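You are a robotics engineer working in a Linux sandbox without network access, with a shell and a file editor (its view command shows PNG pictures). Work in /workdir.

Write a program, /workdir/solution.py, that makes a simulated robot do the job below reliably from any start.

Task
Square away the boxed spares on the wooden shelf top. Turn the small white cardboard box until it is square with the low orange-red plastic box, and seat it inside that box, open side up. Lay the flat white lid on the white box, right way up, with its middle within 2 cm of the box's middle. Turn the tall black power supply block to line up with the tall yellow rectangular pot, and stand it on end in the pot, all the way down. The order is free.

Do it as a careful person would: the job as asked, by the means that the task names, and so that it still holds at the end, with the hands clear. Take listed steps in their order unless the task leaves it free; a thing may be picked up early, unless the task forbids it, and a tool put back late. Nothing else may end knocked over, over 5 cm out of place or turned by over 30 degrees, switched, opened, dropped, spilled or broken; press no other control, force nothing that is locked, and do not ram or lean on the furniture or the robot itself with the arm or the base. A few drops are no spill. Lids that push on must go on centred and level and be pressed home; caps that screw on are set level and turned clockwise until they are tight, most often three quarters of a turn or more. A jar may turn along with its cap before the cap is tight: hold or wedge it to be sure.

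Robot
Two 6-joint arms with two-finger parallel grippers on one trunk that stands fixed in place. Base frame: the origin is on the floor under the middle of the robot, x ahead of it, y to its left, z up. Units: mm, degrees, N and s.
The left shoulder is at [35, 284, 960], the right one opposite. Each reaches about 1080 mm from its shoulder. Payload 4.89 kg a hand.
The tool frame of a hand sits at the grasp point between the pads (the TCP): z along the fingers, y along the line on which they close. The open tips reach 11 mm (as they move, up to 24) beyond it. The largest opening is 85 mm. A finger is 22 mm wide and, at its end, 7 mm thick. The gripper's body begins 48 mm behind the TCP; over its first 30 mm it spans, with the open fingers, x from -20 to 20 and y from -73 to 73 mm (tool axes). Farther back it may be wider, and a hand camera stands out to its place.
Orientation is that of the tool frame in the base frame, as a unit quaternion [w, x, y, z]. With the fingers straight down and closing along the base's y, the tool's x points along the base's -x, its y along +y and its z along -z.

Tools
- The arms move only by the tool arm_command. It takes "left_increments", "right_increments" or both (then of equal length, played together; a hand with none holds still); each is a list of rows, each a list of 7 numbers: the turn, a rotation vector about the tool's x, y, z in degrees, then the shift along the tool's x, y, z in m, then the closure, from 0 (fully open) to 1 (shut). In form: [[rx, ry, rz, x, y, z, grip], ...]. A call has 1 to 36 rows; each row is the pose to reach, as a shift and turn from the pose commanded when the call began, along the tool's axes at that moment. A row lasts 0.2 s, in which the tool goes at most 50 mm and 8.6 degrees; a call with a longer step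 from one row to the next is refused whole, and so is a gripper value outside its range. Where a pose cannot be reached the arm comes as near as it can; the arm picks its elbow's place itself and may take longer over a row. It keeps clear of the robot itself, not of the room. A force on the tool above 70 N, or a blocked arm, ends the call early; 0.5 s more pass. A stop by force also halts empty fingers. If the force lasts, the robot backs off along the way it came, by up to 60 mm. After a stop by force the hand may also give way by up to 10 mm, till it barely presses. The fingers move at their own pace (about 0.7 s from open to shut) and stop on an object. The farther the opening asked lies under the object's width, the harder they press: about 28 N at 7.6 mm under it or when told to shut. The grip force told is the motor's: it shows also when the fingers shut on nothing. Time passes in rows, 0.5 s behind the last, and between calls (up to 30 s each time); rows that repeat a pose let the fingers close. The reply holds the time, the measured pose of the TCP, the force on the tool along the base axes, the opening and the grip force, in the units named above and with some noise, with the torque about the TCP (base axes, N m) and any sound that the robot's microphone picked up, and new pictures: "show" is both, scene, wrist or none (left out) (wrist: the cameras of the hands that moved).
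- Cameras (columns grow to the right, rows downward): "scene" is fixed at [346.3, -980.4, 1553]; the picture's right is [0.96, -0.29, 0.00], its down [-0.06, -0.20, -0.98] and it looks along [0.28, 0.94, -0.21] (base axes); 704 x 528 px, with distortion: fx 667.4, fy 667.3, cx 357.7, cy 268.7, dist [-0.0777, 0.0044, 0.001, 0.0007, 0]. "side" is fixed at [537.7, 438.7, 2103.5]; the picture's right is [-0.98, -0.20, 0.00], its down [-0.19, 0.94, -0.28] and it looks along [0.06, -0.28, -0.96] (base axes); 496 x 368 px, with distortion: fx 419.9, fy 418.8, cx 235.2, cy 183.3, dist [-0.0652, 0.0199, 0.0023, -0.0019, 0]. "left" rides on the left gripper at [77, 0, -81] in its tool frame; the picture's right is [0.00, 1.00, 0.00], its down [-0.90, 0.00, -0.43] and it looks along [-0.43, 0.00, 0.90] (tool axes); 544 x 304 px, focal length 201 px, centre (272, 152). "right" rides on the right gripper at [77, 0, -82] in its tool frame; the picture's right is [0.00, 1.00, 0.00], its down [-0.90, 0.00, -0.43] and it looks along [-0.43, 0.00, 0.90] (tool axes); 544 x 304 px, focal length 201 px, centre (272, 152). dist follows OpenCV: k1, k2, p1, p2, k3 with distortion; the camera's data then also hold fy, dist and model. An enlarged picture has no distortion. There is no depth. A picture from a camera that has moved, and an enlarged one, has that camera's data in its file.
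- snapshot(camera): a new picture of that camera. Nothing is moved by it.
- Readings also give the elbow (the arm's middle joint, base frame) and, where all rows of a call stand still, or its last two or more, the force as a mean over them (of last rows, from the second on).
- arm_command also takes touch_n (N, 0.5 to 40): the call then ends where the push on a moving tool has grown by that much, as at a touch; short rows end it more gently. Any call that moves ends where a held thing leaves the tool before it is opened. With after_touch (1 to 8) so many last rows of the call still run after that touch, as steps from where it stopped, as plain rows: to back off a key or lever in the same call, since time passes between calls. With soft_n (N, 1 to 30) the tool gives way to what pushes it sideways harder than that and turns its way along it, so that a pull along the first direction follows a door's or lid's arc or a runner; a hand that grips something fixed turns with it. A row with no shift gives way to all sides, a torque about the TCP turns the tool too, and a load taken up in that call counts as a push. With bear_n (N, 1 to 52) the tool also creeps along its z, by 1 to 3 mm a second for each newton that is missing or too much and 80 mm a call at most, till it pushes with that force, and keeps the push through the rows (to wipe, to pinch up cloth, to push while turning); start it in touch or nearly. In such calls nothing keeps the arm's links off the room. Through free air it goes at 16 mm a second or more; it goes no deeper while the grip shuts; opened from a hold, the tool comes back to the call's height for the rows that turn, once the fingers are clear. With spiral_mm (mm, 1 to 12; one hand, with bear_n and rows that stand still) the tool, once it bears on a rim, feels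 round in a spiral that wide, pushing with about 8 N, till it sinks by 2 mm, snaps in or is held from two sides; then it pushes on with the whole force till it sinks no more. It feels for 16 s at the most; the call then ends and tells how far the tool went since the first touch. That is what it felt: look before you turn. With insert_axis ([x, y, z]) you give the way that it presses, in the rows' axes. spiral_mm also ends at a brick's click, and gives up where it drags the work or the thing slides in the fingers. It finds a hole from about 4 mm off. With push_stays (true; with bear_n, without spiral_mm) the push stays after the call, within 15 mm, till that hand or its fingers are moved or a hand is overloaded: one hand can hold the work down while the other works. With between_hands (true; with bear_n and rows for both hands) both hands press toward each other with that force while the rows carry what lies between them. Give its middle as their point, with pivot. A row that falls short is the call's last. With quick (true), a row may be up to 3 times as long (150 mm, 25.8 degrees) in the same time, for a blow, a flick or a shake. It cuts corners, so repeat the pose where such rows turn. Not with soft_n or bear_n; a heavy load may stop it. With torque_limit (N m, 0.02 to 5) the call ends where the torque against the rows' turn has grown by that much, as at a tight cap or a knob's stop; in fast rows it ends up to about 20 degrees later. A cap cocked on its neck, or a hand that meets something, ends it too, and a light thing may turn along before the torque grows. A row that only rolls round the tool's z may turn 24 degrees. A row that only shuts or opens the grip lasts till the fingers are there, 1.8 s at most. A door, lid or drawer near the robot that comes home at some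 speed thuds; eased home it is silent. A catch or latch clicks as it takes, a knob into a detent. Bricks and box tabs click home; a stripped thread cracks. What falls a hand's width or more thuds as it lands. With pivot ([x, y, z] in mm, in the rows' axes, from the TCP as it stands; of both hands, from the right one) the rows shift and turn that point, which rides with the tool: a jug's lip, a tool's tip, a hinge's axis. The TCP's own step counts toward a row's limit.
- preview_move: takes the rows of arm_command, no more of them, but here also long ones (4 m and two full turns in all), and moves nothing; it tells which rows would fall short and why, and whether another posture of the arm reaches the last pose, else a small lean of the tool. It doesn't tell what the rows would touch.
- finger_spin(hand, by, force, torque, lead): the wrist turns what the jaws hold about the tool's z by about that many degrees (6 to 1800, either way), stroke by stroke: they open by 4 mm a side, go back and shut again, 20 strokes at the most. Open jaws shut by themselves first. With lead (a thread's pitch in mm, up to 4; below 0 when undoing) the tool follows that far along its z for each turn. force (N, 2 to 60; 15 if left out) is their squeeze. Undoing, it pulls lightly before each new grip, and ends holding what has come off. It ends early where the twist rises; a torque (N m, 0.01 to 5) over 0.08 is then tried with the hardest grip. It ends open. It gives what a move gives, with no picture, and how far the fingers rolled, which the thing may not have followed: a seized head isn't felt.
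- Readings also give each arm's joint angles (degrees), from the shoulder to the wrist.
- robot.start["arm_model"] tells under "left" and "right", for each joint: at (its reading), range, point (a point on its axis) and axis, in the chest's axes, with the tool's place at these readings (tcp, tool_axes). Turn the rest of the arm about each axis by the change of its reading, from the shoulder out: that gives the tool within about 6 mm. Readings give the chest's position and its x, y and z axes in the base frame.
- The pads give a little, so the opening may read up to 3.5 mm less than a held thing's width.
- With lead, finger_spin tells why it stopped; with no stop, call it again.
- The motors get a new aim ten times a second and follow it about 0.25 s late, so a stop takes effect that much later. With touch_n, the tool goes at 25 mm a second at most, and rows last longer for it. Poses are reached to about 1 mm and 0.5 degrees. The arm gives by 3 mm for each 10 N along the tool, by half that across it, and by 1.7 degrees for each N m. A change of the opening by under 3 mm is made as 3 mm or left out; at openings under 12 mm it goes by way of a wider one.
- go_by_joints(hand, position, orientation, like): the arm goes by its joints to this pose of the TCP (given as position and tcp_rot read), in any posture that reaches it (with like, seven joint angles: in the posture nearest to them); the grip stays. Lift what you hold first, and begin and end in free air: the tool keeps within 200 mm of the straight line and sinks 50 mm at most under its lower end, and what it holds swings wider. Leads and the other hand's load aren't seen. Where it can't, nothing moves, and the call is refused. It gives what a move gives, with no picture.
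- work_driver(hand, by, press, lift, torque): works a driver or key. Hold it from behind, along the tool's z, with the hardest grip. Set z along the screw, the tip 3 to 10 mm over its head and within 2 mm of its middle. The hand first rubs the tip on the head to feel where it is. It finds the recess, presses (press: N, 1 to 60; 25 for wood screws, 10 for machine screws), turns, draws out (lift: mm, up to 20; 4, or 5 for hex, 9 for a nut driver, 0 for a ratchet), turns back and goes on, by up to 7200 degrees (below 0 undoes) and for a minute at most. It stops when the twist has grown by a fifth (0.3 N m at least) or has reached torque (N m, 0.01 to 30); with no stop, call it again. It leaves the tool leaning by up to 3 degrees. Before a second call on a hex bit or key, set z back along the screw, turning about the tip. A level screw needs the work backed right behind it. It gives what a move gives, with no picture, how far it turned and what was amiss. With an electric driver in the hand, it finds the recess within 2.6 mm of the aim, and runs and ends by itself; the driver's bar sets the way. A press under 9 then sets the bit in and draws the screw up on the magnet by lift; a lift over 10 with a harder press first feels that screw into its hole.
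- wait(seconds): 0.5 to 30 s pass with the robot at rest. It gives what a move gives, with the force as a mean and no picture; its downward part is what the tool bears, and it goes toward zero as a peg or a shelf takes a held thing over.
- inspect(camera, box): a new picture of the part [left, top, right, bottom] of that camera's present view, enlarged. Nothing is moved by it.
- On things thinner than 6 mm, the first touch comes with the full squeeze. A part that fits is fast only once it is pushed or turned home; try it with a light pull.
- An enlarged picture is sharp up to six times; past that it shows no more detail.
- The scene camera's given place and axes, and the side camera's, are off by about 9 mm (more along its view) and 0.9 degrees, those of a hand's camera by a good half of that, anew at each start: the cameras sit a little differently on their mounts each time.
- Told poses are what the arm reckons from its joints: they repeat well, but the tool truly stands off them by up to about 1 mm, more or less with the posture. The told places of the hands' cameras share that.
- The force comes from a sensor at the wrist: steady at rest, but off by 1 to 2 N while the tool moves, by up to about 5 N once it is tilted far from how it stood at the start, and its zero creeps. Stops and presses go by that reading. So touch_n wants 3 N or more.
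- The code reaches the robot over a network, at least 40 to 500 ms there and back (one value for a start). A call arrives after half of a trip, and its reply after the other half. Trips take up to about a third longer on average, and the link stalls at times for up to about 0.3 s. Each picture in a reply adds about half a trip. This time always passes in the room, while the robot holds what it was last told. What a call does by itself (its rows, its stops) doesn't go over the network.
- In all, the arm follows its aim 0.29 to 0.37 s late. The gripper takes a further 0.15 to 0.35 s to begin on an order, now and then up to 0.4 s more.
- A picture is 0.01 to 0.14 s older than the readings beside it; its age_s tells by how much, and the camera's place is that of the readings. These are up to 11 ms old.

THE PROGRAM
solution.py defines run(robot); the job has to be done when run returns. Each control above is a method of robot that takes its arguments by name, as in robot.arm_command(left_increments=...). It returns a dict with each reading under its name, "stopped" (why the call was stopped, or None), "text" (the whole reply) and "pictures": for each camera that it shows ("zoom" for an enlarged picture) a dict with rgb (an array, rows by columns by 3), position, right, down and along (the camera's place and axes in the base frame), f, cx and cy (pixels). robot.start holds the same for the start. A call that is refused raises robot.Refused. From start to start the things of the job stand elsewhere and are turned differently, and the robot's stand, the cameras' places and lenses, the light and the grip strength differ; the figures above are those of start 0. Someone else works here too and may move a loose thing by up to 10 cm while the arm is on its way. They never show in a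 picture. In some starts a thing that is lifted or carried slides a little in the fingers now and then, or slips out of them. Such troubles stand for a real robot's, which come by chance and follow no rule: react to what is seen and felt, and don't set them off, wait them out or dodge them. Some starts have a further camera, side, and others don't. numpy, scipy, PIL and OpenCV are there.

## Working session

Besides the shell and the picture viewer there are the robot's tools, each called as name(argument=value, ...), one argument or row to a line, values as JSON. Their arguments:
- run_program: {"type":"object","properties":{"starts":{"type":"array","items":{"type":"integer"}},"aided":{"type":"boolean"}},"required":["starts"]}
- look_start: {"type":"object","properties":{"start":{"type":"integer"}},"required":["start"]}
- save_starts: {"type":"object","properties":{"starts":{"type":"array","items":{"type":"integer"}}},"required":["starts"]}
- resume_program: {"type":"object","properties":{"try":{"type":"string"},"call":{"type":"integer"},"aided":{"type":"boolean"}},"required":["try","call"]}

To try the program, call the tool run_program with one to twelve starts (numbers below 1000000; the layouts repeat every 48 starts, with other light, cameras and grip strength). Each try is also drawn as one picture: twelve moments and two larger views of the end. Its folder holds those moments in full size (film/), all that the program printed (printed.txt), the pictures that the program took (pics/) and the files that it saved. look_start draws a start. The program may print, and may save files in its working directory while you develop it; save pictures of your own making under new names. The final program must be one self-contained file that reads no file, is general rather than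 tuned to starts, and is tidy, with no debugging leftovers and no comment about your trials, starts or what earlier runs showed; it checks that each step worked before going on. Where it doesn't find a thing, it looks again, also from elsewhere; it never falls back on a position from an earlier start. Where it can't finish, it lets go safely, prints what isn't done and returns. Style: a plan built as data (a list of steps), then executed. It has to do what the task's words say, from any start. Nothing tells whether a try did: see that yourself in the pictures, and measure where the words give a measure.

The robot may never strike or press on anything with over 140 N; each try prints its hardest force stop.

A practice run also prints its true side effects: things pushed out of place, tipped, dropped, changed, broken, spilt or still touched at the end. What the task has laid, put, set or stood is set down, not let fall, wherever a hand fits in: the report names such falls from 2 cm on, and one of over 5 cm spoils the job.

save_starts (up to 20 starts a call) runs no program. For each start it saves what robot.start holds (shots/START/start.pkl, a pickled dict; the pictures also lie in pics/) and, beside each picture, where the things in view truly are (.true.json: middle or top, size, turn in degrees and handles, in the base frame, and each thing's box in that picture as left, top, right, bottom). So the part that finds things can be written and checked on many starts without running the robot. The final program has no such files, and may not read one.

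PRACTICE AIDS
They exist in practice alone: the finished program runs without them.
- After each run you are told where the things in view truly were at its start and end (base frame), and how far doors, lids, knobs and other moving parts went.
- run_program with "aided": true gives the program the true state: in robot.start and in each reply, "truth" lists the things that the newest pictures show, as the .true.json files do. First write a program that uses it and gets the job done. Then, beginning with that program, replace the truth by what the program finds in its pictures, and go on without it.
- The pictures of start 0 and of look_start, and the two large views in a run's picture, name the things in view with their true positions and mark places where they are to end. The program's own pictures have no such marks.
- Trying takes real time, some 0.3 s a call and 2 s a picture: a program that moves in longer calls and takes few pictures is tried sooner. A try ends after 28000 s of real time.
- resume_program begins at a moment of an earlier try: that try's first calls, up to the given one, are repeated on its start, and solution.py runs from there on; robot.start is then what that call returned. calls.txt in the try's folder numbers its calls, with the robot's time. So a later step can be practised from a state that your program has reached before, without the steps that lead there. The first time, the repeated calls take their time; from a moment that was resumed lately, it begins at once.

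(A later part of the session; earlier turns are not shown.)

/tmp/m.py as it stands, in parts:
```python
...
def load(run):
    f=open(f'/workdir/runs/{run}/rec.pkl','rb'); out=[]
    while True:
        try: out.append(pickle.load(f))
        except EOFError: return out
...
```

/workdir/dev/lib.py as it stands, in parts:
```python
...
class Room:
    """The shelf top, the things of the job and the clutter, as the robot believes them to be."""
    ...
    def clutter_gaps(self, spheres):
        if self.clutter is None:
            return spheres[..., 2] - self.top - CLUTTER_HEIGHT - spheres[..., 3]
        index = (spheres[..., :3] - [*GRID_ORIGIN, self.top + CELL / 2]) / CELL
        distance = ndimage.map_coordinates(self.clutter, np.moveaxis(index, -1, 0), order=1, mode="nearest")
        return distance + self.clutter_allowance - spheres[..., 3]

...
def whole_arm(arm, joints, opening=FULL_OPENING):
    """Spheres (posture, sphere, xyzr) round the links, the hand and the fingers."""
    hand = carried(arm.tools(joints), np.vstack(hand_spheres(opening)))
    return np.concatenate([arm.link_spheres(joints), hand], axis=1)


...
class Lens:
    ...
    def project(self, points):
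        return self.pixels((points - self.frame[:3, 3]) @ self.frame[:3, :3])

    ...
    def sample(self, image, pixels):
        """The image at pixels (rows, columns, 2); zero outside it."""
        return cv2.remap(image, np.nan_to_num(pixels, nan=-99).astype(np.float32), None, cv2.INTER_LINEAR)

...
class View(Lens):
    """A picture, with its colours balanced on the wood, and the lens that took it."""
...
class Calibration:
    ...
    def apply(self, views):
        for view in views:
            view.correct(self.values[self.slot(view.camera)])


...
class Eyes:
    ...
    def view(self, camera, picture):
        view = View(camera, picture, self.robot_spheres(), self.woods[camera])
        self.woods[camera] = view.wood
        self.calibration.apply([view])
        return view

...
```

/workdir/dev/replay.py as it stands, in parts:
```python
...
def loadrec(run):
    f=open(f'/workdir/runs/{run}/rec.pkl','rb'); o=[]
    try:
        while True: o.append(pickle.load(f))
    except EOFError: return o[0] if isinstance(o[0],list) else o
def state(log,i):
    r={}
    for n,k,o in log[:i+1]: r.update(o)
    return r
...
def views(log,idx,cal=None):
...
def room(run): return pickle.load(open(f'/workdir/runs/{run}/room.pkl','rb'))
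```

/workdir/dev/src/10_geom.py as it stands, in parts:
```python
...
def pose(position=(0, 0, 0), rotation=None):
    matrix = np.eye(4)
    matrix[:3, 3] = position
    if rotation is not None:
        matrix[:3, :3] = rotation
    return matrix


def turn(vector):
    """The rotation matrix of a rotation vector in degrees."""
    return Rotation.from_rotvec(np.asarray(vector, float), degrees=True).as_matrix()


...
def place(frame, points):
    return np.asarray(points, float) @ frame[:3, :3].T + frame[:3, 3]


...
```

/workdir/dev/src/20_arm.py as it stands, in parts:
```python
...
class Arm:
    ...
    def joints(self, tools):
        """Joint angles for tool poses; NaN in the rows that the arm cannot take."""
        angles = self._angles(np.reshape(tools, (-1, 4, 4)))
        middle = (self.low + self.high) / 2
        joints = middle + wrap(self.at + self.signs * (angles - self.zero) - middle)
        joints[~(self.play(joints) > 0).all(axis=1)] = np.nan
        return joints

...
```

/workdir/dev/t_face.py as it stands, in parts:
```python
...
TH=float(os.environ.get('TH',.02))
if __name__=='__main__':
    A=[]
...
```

View /tmp/m.png

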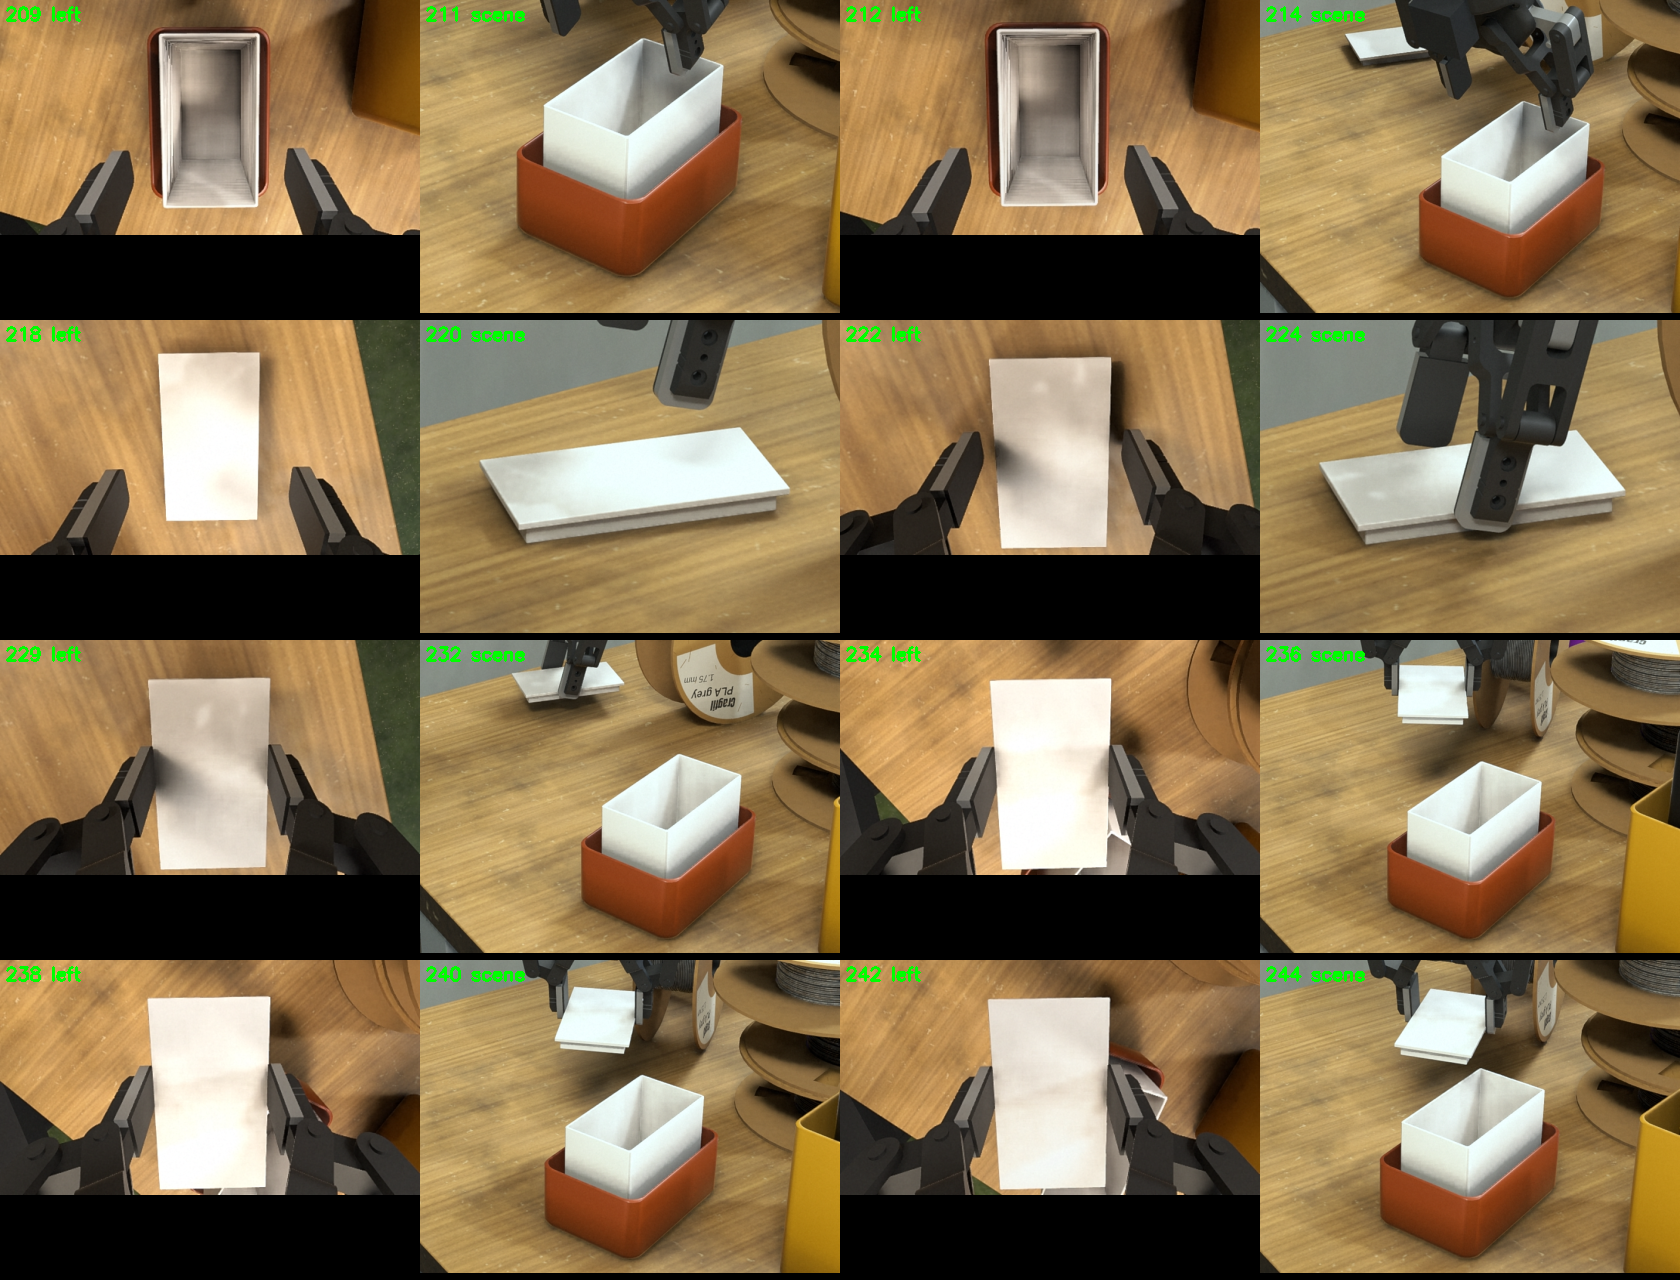

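```bash
cd /workdir && cat dev/t_cl.py; cat dev/replay.py; cat dev/common.py; python - <<'EOF'
import json,glob
for f in sorted(glob.glob('/workdir/shots/0/pics/*.true.json'))[:2]:
    print(f); print(open(f).read()[:1500])
EOF
```

```text
from surv import *
import time
def clutter_heights(views, things, top):
    shape = np.array(GRID_SHAPE) * 2
    ground = np.dstack([*((np.indices(shape) - 0.5) * CELL / 2 + GRID_ORIGIN[:, None, None]), np.full(shape, top)])
    from_things = np.min([box_distance(ground + UP, frame, KINDS[name].size) for name, frame in things.items()], axis=0)
    window = ndimage.find_objects((from_things < 380).astype(int))[0]
    ground, from_things = ground[window], from_things[window]
    images = [np.log(view.rgb * (WOOD / view.wood).astype(np.float32) + 25) for view in views]
    levels = np.arange(0, 430, 7.0)
    agreement = np.array([edge_agreement(views, images, ground + UP * level) for level in levels])
    solid = (agreement > TH) & (agreement >= ndimage.maximum_filter(agreement, (9, 3, 3)) - 0.04)
    solid &= (from_things > 12) & (levels > 25)[:, None, None]
    level, row, column = np.nonzero(solid)
    points = ground[row, column] + np.outer(levels[level], UP)
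    solid[level, row, column] = np.min([box_distance(points, frame, KINDS[name].size)
                                        for name, frame in things.items()], axis=0) > 22
    labels, _ = ndimage.label(ndimage.maximum_filter(solid, 3))
    solid &= (np.bincount(labels[solid], minlength=labels.max() + 1) >= CL)[labels]
    heights = np.zeros(shape)
    heights[window] = (solid * (levels[:, None, None] + 4)).max(axis=0)
    return heights.reshape(GRID_SHAPE[0], 2, GRID_SHAPE[1], 2).max(axis=(1, 3))
def edge_agreement(views, images, points):
    patterns, count = [], 0
    for view, image in zip(views, images):
        pixels = view.project(points)
        patch = view.sample(image, pixels)
        patch = cv2.blur(patch, (B1, B1)) - cv2.blur(patch, (B2, B2))
        seen = cv2.erode(view.sample(view.uncovered, pixels), np.ones((7, 7))) > 0.9
        patterns.append(patch * (seen / np.sqrt(cv2.blur(dot(patch, patch), (5, 5)) + EPS))[..., None])
        count = count + seen
    total = np.sum(patterns, axis=0)
    shared = cv2.blur(dot(total, total) - sum(dot(pattern, pattern) for pattern in patterns), (5, 5))
    return shared / (count * (count - 1) + 4) * (count >= 4)
B1,B2,EPS,TH,CL=1,5,0.003,0.27,14
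ims=[]
for s in surveys():
    d=loadsurvey(s); V=mkviews(d); Z=mkviews(d,'zooms'); T=d['T']
    if s==11: T['pot']=upright(591,-695,1100,0)
    if s==0: T['pot']=likely_poses(V[4:],'pot',{},1100,(850,0),200)[0][1]
    f=fit_outlines(V[4:]+Z,T,dict.fromkeys(T,RESTING),Calibration()); cal=f.calibration; o=str(s)
    cal.apply(V)
    t0=time.time(); H=clutter_heights(V[4:],f.things,1100); ims.append(hmap(H,f.things))
print(time.time()-t0)
tile(ims,4,'t.png',1)
from common import *
from surv import tile,draw
def loadrec(run):
    f=open(f'/workdir/runs/{run}/rec.pkl','rb'); o=[]
    try:
        while True: o.append(pickle.load(f))
    except EOFError: return o[0] if isinstance(o[0],list) else o
def state(log,i):
    r={}
    for n,k,o in log[:i+1]: r.update(o)
    return r
def truthat(log,i):
    T={}
    for n,k,o in log[:i+1]:
        if o.get('truth'): T.update(conv(o['truth']))
    return T
def views(log,idx,cal=None):
    arms={h:Arm(log[0][2],h) for h in HANDS}; out=[]
    for i in idx:
        n,k,o=log[i]
        if n not in('inspect','snapshot'): continue
        r=state(log,i)
        sp=np.vstack([whole_arm(arms[h],np.array(r[f'{h}_joint angles'])[MOVING_JOINTS],r[f'{h}_gripper_width'])[0] for h in HANDS])
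        pic=o['pictures']['zoom' if n=='inspect' else k['camera']]
        w=wood_colour(log[0][2]['pictures'][k['camera']]['rgb'].astype(np.float32))
        out.append(View(k['camera'],pic,sp,WOOD if w is None else w))
    if cal: cal.apply(out)
    return out
def burst(log,i):
    j=i
    while log[j-1][0] in('inspect','snapshot') and i-j<7: j-=1
    return range(j,i+1)
def room(run): return pickle.load(open(f'/workdir/runs/{run}/room.pkl','rb'))
import json,glob,pickle,sys
sys.path.insert(0,'/workdir/dev')
from lib import *
NAMES={'small box':'box','orange case':'tray','small box lid':'lid','spare power supply':'block','yellow case':'pot'}
def conv(things):
    T={}
    for t in things:
        n=NAMES.get(t['name'])
        if not n: continue
        c=t.get('centre',t.get('top')); z=t['foot_top_z'][0] if 'foot_top_z' in t else c[2]-4
        T[n]=upright(c[0],c[1],z,t['yaw']+(90 if n in('block','pot') else 0))
    return T
def load(s):
    d=pickle.load(open(f'/workdir/shots/{s}/start.pkl','rb')); T={}
    for f in glob.glob(f'/workdir/shots/{s}/pics/*.true.json'): T.update(conv(json.load(open(f))['things']))
    return d,T
/workdir/shots/0/pics/000_left.true.json
{"time_s": 0.0, "things": [{"name": "small box", "centre": [670.0, 294.0, 1142.0], "size": [108.0, 60.0, 85.0], "yaw": -82.0, "tilt": 0, "foot_top_z": [1100.0, 1185.0], "box": [269, 234, 320, 286]}, {"name": "orange case", "top": [737.0, 154.0, 1104.0], "size": [124.0, 84.0], "yaw": 50.0}, {"name": "small box lid", "centre": [665.0, 497.0, 1105.0], "size": [108.0, 60.0, 11.0], "yaw": 15.0, "tilt": 0, "foot_top_z": [1100.0, 1111.0]}, {"name": "spare power supply", "centre": [756.0, -70.0, 1197.0], "size": [50.0, 90.0, 195.0], "yaw": -130.0, "tilt": 0, "foot_top_z": [1100.0, 1295.0], "box": [145, 261, 174,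 304]}]}
/workdir/shots/0/pics/000_right.true.json
{"time_s": 0.0, "things": [{"name": "small box", "centre": [670.0, 294.0, 1142.0], "size": [108.0, 60.0, 85.0], "yaw": -82.0, "tilt": 0, "foot_top_z": [1100.0, 1185.0], "box": [409, 226, 504, 278]}, {"name": "orange case", "top": [737.0, 154.0, 1104.0], "size": [124.0, 84.0], "yaw": 50.0}, {"name": "small box lid", "centre": [665.0, 497.0, 1105.0], "size": [108.0, 60.0, 11.0], "yaw": 15.0, "tilt": 0, "foot_top_z": [1100.0, 1111.0], "box": [509, 217, 544, 259]}, {"name": "spare power supply", "centre": [756.0, -70.0, 1197.0], "size": [50.0, 90.0, 195.0], "yaw": -130.0, "tilt": 0, "foot_top_z": [1100.0, 1295.0], "box": [244, 252, 290, 304]}]}
```

```bash
cd /workdir/dev && cat > t_cl2.py <<'EOF'
from replay import *
run=sys.argv[1]
log=loadrec(run); things,clutter,top,cal=room(run)
H=((clutter<=0).sum(axis=2))*10
img=cv2.applyColorMap(np.clip(H*255/260,0,255).astype(np.uint8),cv2.COLORMAP_JET); img[H==0]=0
S=7
img=cv2.resize(img,None,fx=S,fy=S,interpolation=cv2.INTER_NEAREST)
def px(p): return tuple(((np.array(p[:2])-GRID_ORIGIN)/CELL*S+S/2).astype(int)[::-1].tolist())
for n,F in things.items():
    l,w,_=KINDS[n].size; c=place(F,[(-l/2,-w/2,0),(l/2,-w/2,0),(l/2,w/2,0),(-l/2,w/2,0)])
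    cv2.polylines(img,[np.array([px(p) for p in c])],True,(255,255,255),1)
if len(sys.argv)>2:
    i=int(sys.argv[2]); r=state(log,i-1); h=sys.argv[3]
    T0=pose(r[h+'_position'],Rotation.from_quat(r[h+'_tcp_rot'],scalar_first=True).as_matrix())
    tools=np.array([T0@pose(np.array(x[3:6])*1000,turn(x[:3])) for x in log[i][1][h+'_increments']])
    arm=Arm(log[0][2],h); sp=whole_arm(arm,arm.joints(tools),60)
    R=Room(); R.clutter=clutter; R.top=top; g=R.clutter_gaps(sp); print(g.min(1).round(),g.argmin(1))
    for s in sp.reshape(-1,4):
        if s[2]-s[3]<top+200 and s[0]>500: cv2.circle(img,px(s),int(s[3]/CELL*S),(200,200,200),1)
c=px(things['tray'][:3,3]); img=np.pad(img,((600,600),(600,600),(0,0)))[c[1]+300:c[1]+900,c[0]+200:c[0]+1100][::-1,::-1]
end=next(i for i,l in enumerate(open(f'/workdir/runs/{run}/log.txt')) if 'survey top' in l); n=int(open(f'/workdir/runs/{run}/log.txt').readlines()[end].split()[0][1:])
idx=[i for i in range(n+1) if log[i][0]=='snapshot']
ims=[log[i][2]['pictures'][log[i][1]['camera']]['rgb'][...,::-1] for i in idx]
ims=[cv2.resize(im,(450,252)) for im in ims]
while len(ims)%4: ims.append(ims[0]*0)
M=np.vstack([np.hstack(ims[i:i+4]) for i in range(0,len(ims),4)])
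cv2.imwrite('t.png',np.vstack([np.pad(img,((0,0),(0,M.shape[1]-img.shape[1]),(0,0))),M]))
print(idx)
EOF
python t_cl2.py 035_start96 233 left
```

```text
[142. 136. 128. 120. 112. 105.  98.  92.  87.  81.  76.  72.  68.  65.
  62.  58.  56.  54.  53.  52.  53.  56.  53.  50.  47.  45.  43.  43.
  42.  42.  43.  43.  41.  41.  40.] [26 26 26 26 26 26 26 26 26 26 26 26 26 26 26 26 26 26 63 63 63 62 50 50
 50 50 50 50 50 50 50 50 50 55 55]
[4, 6, 8, 11, 13, 15, 18, 21, 25, 30, 35, 39, 44, 47]
```

View /workdir/dev/t.png

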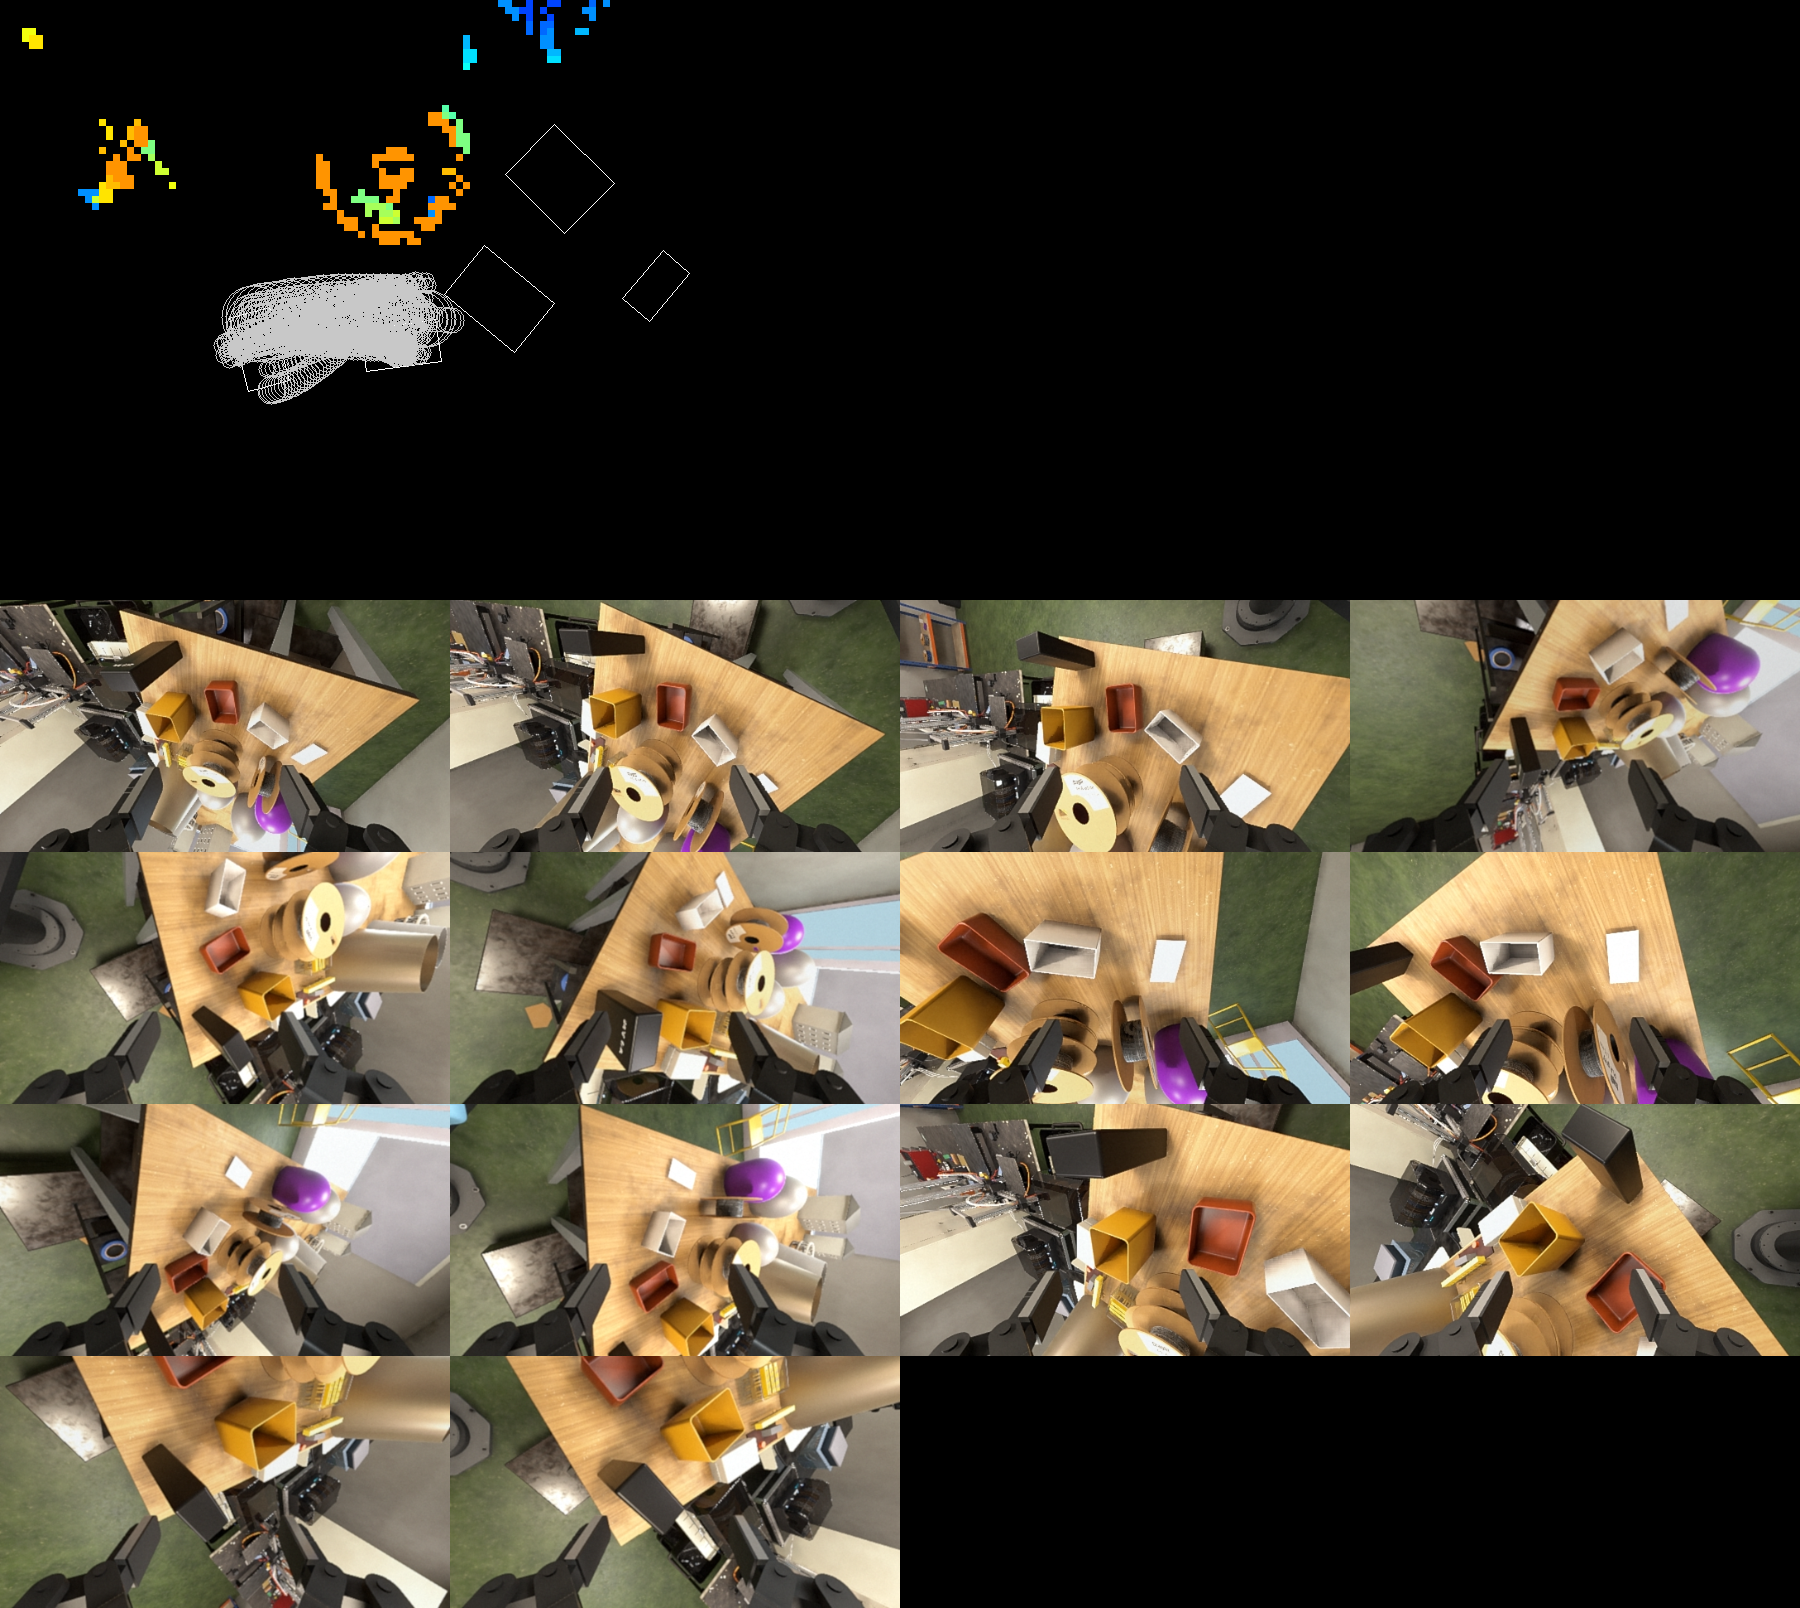

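```bash
cd /workdir/dev && ls ../runs | tr '\n' ' '; cat > t_cl3.py <<'EOF'
from replay import *
import os,re
def runs():
    seen={}
    for r in sorted(os.listdir('/workdir/runs')):
        if os.path.exists(f'/workdir/runs/{r}/room.pkl') and os.path.exists(f'/workdir/runs/{r}/rec.pkl') and int(r[:3])>=20: seen[int(r.split('start')[1])]=r
    return [seen[k] for k in sorted(seen)]
def hmap(H,things,label='',S=3):
    img=cv2.applyColorMap(np.clip(H*255/260,0,255).astype(np.uint8),cv2.COLORMAP_JET); img[H<=0]=0
    img=cv2.resize(img,None,fx=S,fy=S,interpolation=cv2.INTER_NEAREST)
    def px(p): return tuple(((np.array(p[:2])-GRID_ORIGIN)/CELL*S+S/2).astype(int)[::-1].tolist())
    for n,F in things.items():
        l,w,_=KINDS[n].size; c=place(F,[(-l/2,-w/2,0),(l/2,-w/2,0),(l/2,w/2,0),(-l/2,w/2,0)])
        cv2.polylines(img,[np.array([px(p) for p in c])],True,(255,255,255),1)
    c=px((things['pot'][:3,3]+things['lid'][:3,3])/2+(60,0,0)); img=np.pad(img,((600,600),(600,600),(0,0)))[c[1]+600-33*S:c[1]+600+33*S,c[0]+600-43*S:c[0]+600+43*S][::-1,::-1].copy()
    cv2.putText(img,label,(3,img.shape[0]-6),0,0.5,(255,255,255),1); img[:,-1]=90; img[-1]=90
    return img
def sheet(ims,n,name='t.png'):
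    ims=list(ims)
    while len(ims)%n: ims.append(ims[0]*0)
    cv2.imwrite(name,np.vstack([np.hstack(ims[i:i+n]) for i in range(0,len(ims),n)]))
if __name__=='__main__':
    ims=[]
    for r in runs():
        things,clutter,top,cal=room(r); ims.append(hmap((clutter<=0).sum(axis=2)*10,things,r))
    print(len(ims)); sheet(ims[-49:],7)
EOF
python t_cl3.py
```

```text
005_start0 005_start11 005_start14 005_start2 005_start21 005_start28 005_start3 005_start30 005_start31 005_start5 005_start8 005_start9 006_start14 006_start2 006_start28 006_start3 006_start5 006_start9 007_start10 007_start12 007_start13 007_start16 007_start17 007_start19 007_start20 007_start22 007_start23 007_start24 007_start25 007_start6 008_start1 008_start13 008_start15 008_start21 008_start23 008_start26 008_start27 008_start29 008_start30 008_start31 008_start6 008_start7 009_start2 009_start3 010_start2 011_start2 012_start1 012_start13 012_start20 012_start21 012_start23 012_start24 012_start3 012_start31 012_start5 012_start6 012_start7 012_start9 013_start20 013_start23 013_start24 013_start31 013_start5 013_start8 013_start9 014_start0 014_start10 014_start11 014_start12 014_start14 014_start15 014_start4 015_start16 015_start17 015_start18 015_start19 015_start22 015_start25 015_start26 017_start18 017_start27 018_start28 018_start29 018_start30 018_start32 018_start33 018_start34 018_start35 019_start2 020_start2 020_start50 020_start53 020_start59 020_start61 020_start66 020_start68 021_start0 021_start12 021_start14 021_start3 021_start30 021_start32 021_start7 023_start0 024_start1 024_start12 024_start14 024_start20 024_start3 024_start32 024_start7 025_start12 026_start12 027_start48 027_start49 027_start51 027_start52 027_start54 027_start55 027_start56 028_start57 028_start58 028_start60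 028_start62 028_start63 028_start64 028_start65 028_start67 029_start69 029_start70 029_start71 029_start72 029_start73 029_start74 029_start75 029_start76 030_start70 031_start70 032_start70 033_start0 033_start1 033_start12 033_start9 034_start77 035_start78 035_start79 035_start80 035_start81 035_start82 035_start83 035_start96 035_start97 49
```

View /workdir/dev/t.png

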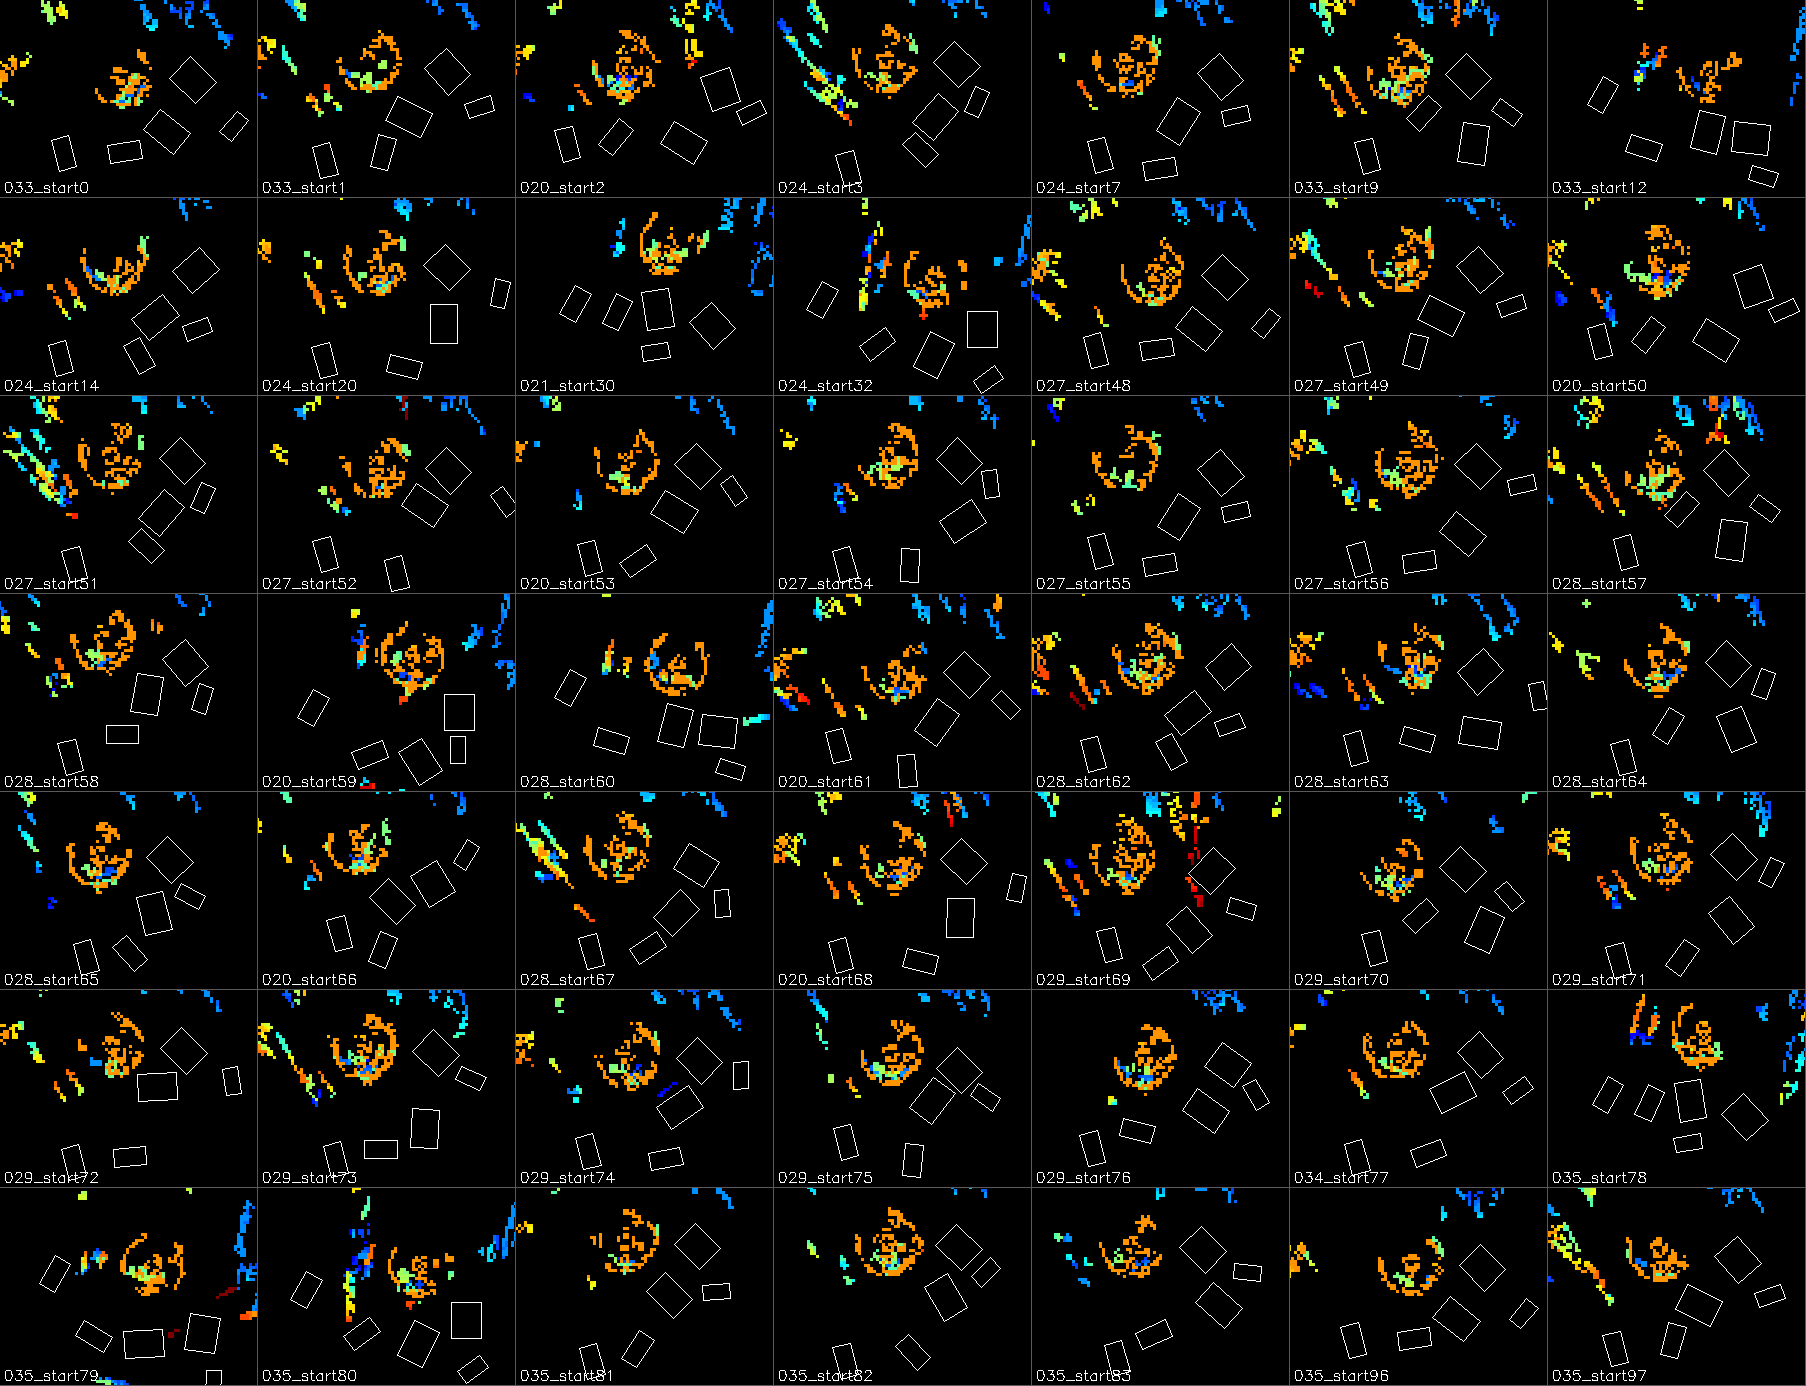

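```bash
cd /workdir/dev && cat > t_sp0.py <<'EOF'
from t_cl3 import *
os.makedirs('/workdir/cache',exist_ok=True)
def survey_end(run):
    for l in open(f'/workdir/runs/{run}/log.txt'):
        if 'survey top' in l: return int(l.split()[0][1:])
def head(run,n):
    f=open(f'/workdir/runs/{run}/rec.pkl','rb'); return [pickle.load(f) for _ in range(n+1)]
def all_runs():
    return [r for r in sorted(os.listdir('/workdir/runs')) if os.path.exists(f'/workdir/runs/{r}/room.pkl') and os.path.exists(f'/workdir/runs/{r}/rec.pkl') and int(r[:3])>=12 and survey_end(r) and survey_end(r)>30]
def cached():
    return sorted((f[:-4] for f in os.listdir('/workdir/cache')),key=lambda r:(int(r.split('start')[1])%48,r))
def get(r): return pickle.load(open(f'/workdir/cache/{r}.pkl','rb'))
if __name__=='__main__':
    seen={}
    for r in all_runs(): seen[int(r.split('start')[1])]=r
    for s,r in sorted(seen.items()):
        if os.path.exists(f'/workdir/cache/{r}.pkl'): continue
        try:
            n=survey_end(r); log=head(r,n); things,clutter,top,cal=room(r)
            V=views(log,[i for i in range(n+1) if log[i][0]=='snapshot'],cal)
            arms={h:Arm(log[0][2],h) for h in HANDS}; st=log[0][2]
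            sp=np.vstack([whole_arm(arms[h],np.array(st[f'{h}_joint angles'])[MOVING_JOINTS],85)[0] for h in HANDS])
            F=[View(c,st['pictures'][c],sp) for c in ('scene','side') if c in st['pictures']]; cal.apply(F)
            for v in V+F: v.rgb=v.rgb.astype(np.float16); v.uncovered=v.uncovered.astype(np.float16)
            pickle.dump((V,F,things,top),open(f'/workdir/cache/{r}.pkl','wb')); print(r,len(V),end='; ')
        except Exception as e: print(r,'ERR',repr(e)[:80])
EOF
time python t_sp0.py; nproc; free -g | head -2
```

```text
033_start0 14; 033_start1 14; 020_start2 14; 024_start3 14; 024_start7 14; 033_start9 14; 033_start12 10; 024_start14 14; 017_start18 14; 024_start20 14; 017_start27 14; 018_start28 14; 018_start29 14; 021_start30 14; 024_start32 10; 018_start33 14; 018_start34 14; 018_start35 14; 027_start48 14; 027_start49 14; 020_start50 14; 027_start51 14; 027_start52 14; 020_start53 14; 027_start54 14; 027_start55 14; 027_start56 14; 028_start57 14; 028_start58 14; 020_start59 10; 028_start60 12; 020_start61 14; 028_start62 14; 028_start63 14; 028_start64 14; 028_start65 14; 020_start66 14; 028_start67 14; 020_start68 14; 029_start69 14; 029_start70 14; 029_start71 14; 029_start72 14; 029_start73 14; 029_start74 14; 029_start75 14; 029_start76 14; 034_start77 14; 035_start78 14; 035_start79 12; 035_start80 10; 035_start81 14; 035_start82 14; 035_start83 14; 035_start96 14; 035_start97 14; 2
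               total        used        free      shared  buff/cache   available
Mem:               3           0           0           0           3           3
real	0m9.492s
user	0m6.795s
sys	0m1.804s
```

```bash
cd /workdir/dev && cat > t_sp1.py <<'EOF'
from t_sp0 import *
import time
def thaw(r):
    V,F,things,top=get(r)
    for v in V+F: v.rgb=v.rgb.astype(np.float32); v.uncovered=v.uncovered.astype(np.float32)
    return V,F,things,top
def edge_image(view):
    image=np.log(view.rgb+25)
    g=np.sqrt((cv2.Sobel(image,-1,1,0)**2+cv2.Sobel(image,-1,0,1)**2).sum(axis=2))/8
    e=g/(g+0.03)
    return (e-cv2.GaussianBlur(e,(0,0),4))*view.uncovered
STEP=4.0
def volume(views,things,top):
    c=np.array([f[:2,3] for f in things.values()]); lo=c.min(0)-400; hi=c.max(0)+400
    xs,ys=np.arange(lo[0],hi[0],STEP),np.arange(lo[1],hi[1],STEP)
    ground=np.dstack([*np.meshgrid(xs,ys,indexing='ij'),np.full((len(xs),len(ys)),top)])
    E=[edge_image(v) for v in views]; vol=[]
    for z in np.arange(0,215,STEP):
        t=0;n=2
        for v,e in zip(views,E):
            p=v.project(ground+UP*z); t=t+v.sample(e,p); n=n+v.sample(v.uncovered,p)
        vol.append(t/n)
    return ground,np.array(vol,np.float32)
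def ring_scores(vol,R,yaws):
    out=[]; m=60
    P=np.pad(vol,((0,0),(m,m),(m,m))); _,a,b=vol.shape
    for yaw in np.radians(yaws):
        s=0; ang=np.radians(np.arange(-50,231,5))
        for t in ang:
            i,j,k=np.round(np.array([R*np.cos(t)*np.cos(yaw),R*np.cos(t)*np.sin(yaw),R+R*np.sin(t)])/STEP).astype(int)
            s=s+P[k,m+i:m+i+a,m+j:m+j+b]
        out.append(s/len(ang))
    return np.array(out)
if __name__=='__main__':
  for r in sys.argv[1:]:
    V,F,things,top=thaw(r); t0=time.time(); ground,vol=volume(V,things,top); t1=time.time()
    yaws=np.arange(0,180,3)
    for R in (92,96,100,104):
        S=ring_scores(vol,R,yaws); o=[]
        for _ in range(4):
            y,i,j=np.unravel_index(S.argmax(),S.shape); o.append(f'{S[y,i,j]:.3f} {ground[i,j,:2].round()} {yaws[y]}'); S[:,np.linalg.norm(ground-ground[i,j],axis=-1)<25]=0
        print(r,R,' | '.join(o))
    print(round(t1-t0,1),round(time.time()-t1,1))
EOF
python t_sp1.py 035_start96 028_start57 029_start70
```

```text
035_start96 92 0.069 [1150.  473.] 123 | 0.066 [810. -71.] 147 | 0.063 [ 774. -119.] 138 | 0.062 [970. 725.] 174
035_start96 96 0.088 [850. 453.] 30 | 0.065 [962. 685.] 105 | 0.062 [902. 821.] 51 | 0.062 [830. -67.] 156
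035_start96 100 0.097 [854. 457.] 30 | 0.068 [818. 505.] 33 | 0.064 [822. -63.] 156 | 0.061 [ 774. -127.] 135
035_start96 104 0.078 [854. 457.] 30 | 0.058 [ 778. -123.] 138 | 0.058 [830. -67.] 156 | 0.056 [786. 685.] 48
2.7 0.5
028_start57 92 0.066 [1243.  657.] 63 | 0.062 [831. 637.] 69 | 0.059 [1147.  401.] 123 | 0.058 [1259.  681.] 72
028_start57 96 0.082 [855. 389.] 30 | 0.072 [823. 441.] 30 | 0.070 [951. 625.] 159 | 0.063 [1231.  649.] 63
028_start57 100 0.105 [851. 385.] 30 | 0.083 [819. 437.] 30 | 0.064 [1231.  685.] 84 | 0.057 [935. 609.] 171
028_start57 104 0.075 [851. 385.] 30 | 0.064 [1219.  689.] 90 | 0.055 [911. 577.] 168 | 0.054 [1207.  657.] 75
2.5 0.4
029_start70 92 0.073 [891. -79.] 0 | 0.072 [1111.  437.] 129 | 0.066 [ 875. -115.] 153 | 0.064 [771. 485.] 42
029_start70 96 0.092 [823. 433.] 27 | 0.066 [783. 473.] 30 | 0.066 [915. 669.] 177 | 0.064 [895. -79.] 0
029_start70 100 0.115 [815. 421.] 30 | 0.088 [783. 469.] 30 | 0.069 [903. 645.] 177 | 0.058 [ 707. -103.] 15
029_start70 104 0.071 [803. 405.] 33 | 0.064 [819. 425.] 33 | 0.064 [883. 617.] 3 | 0.063 [783. 473.] 33
2.6 0.5
```

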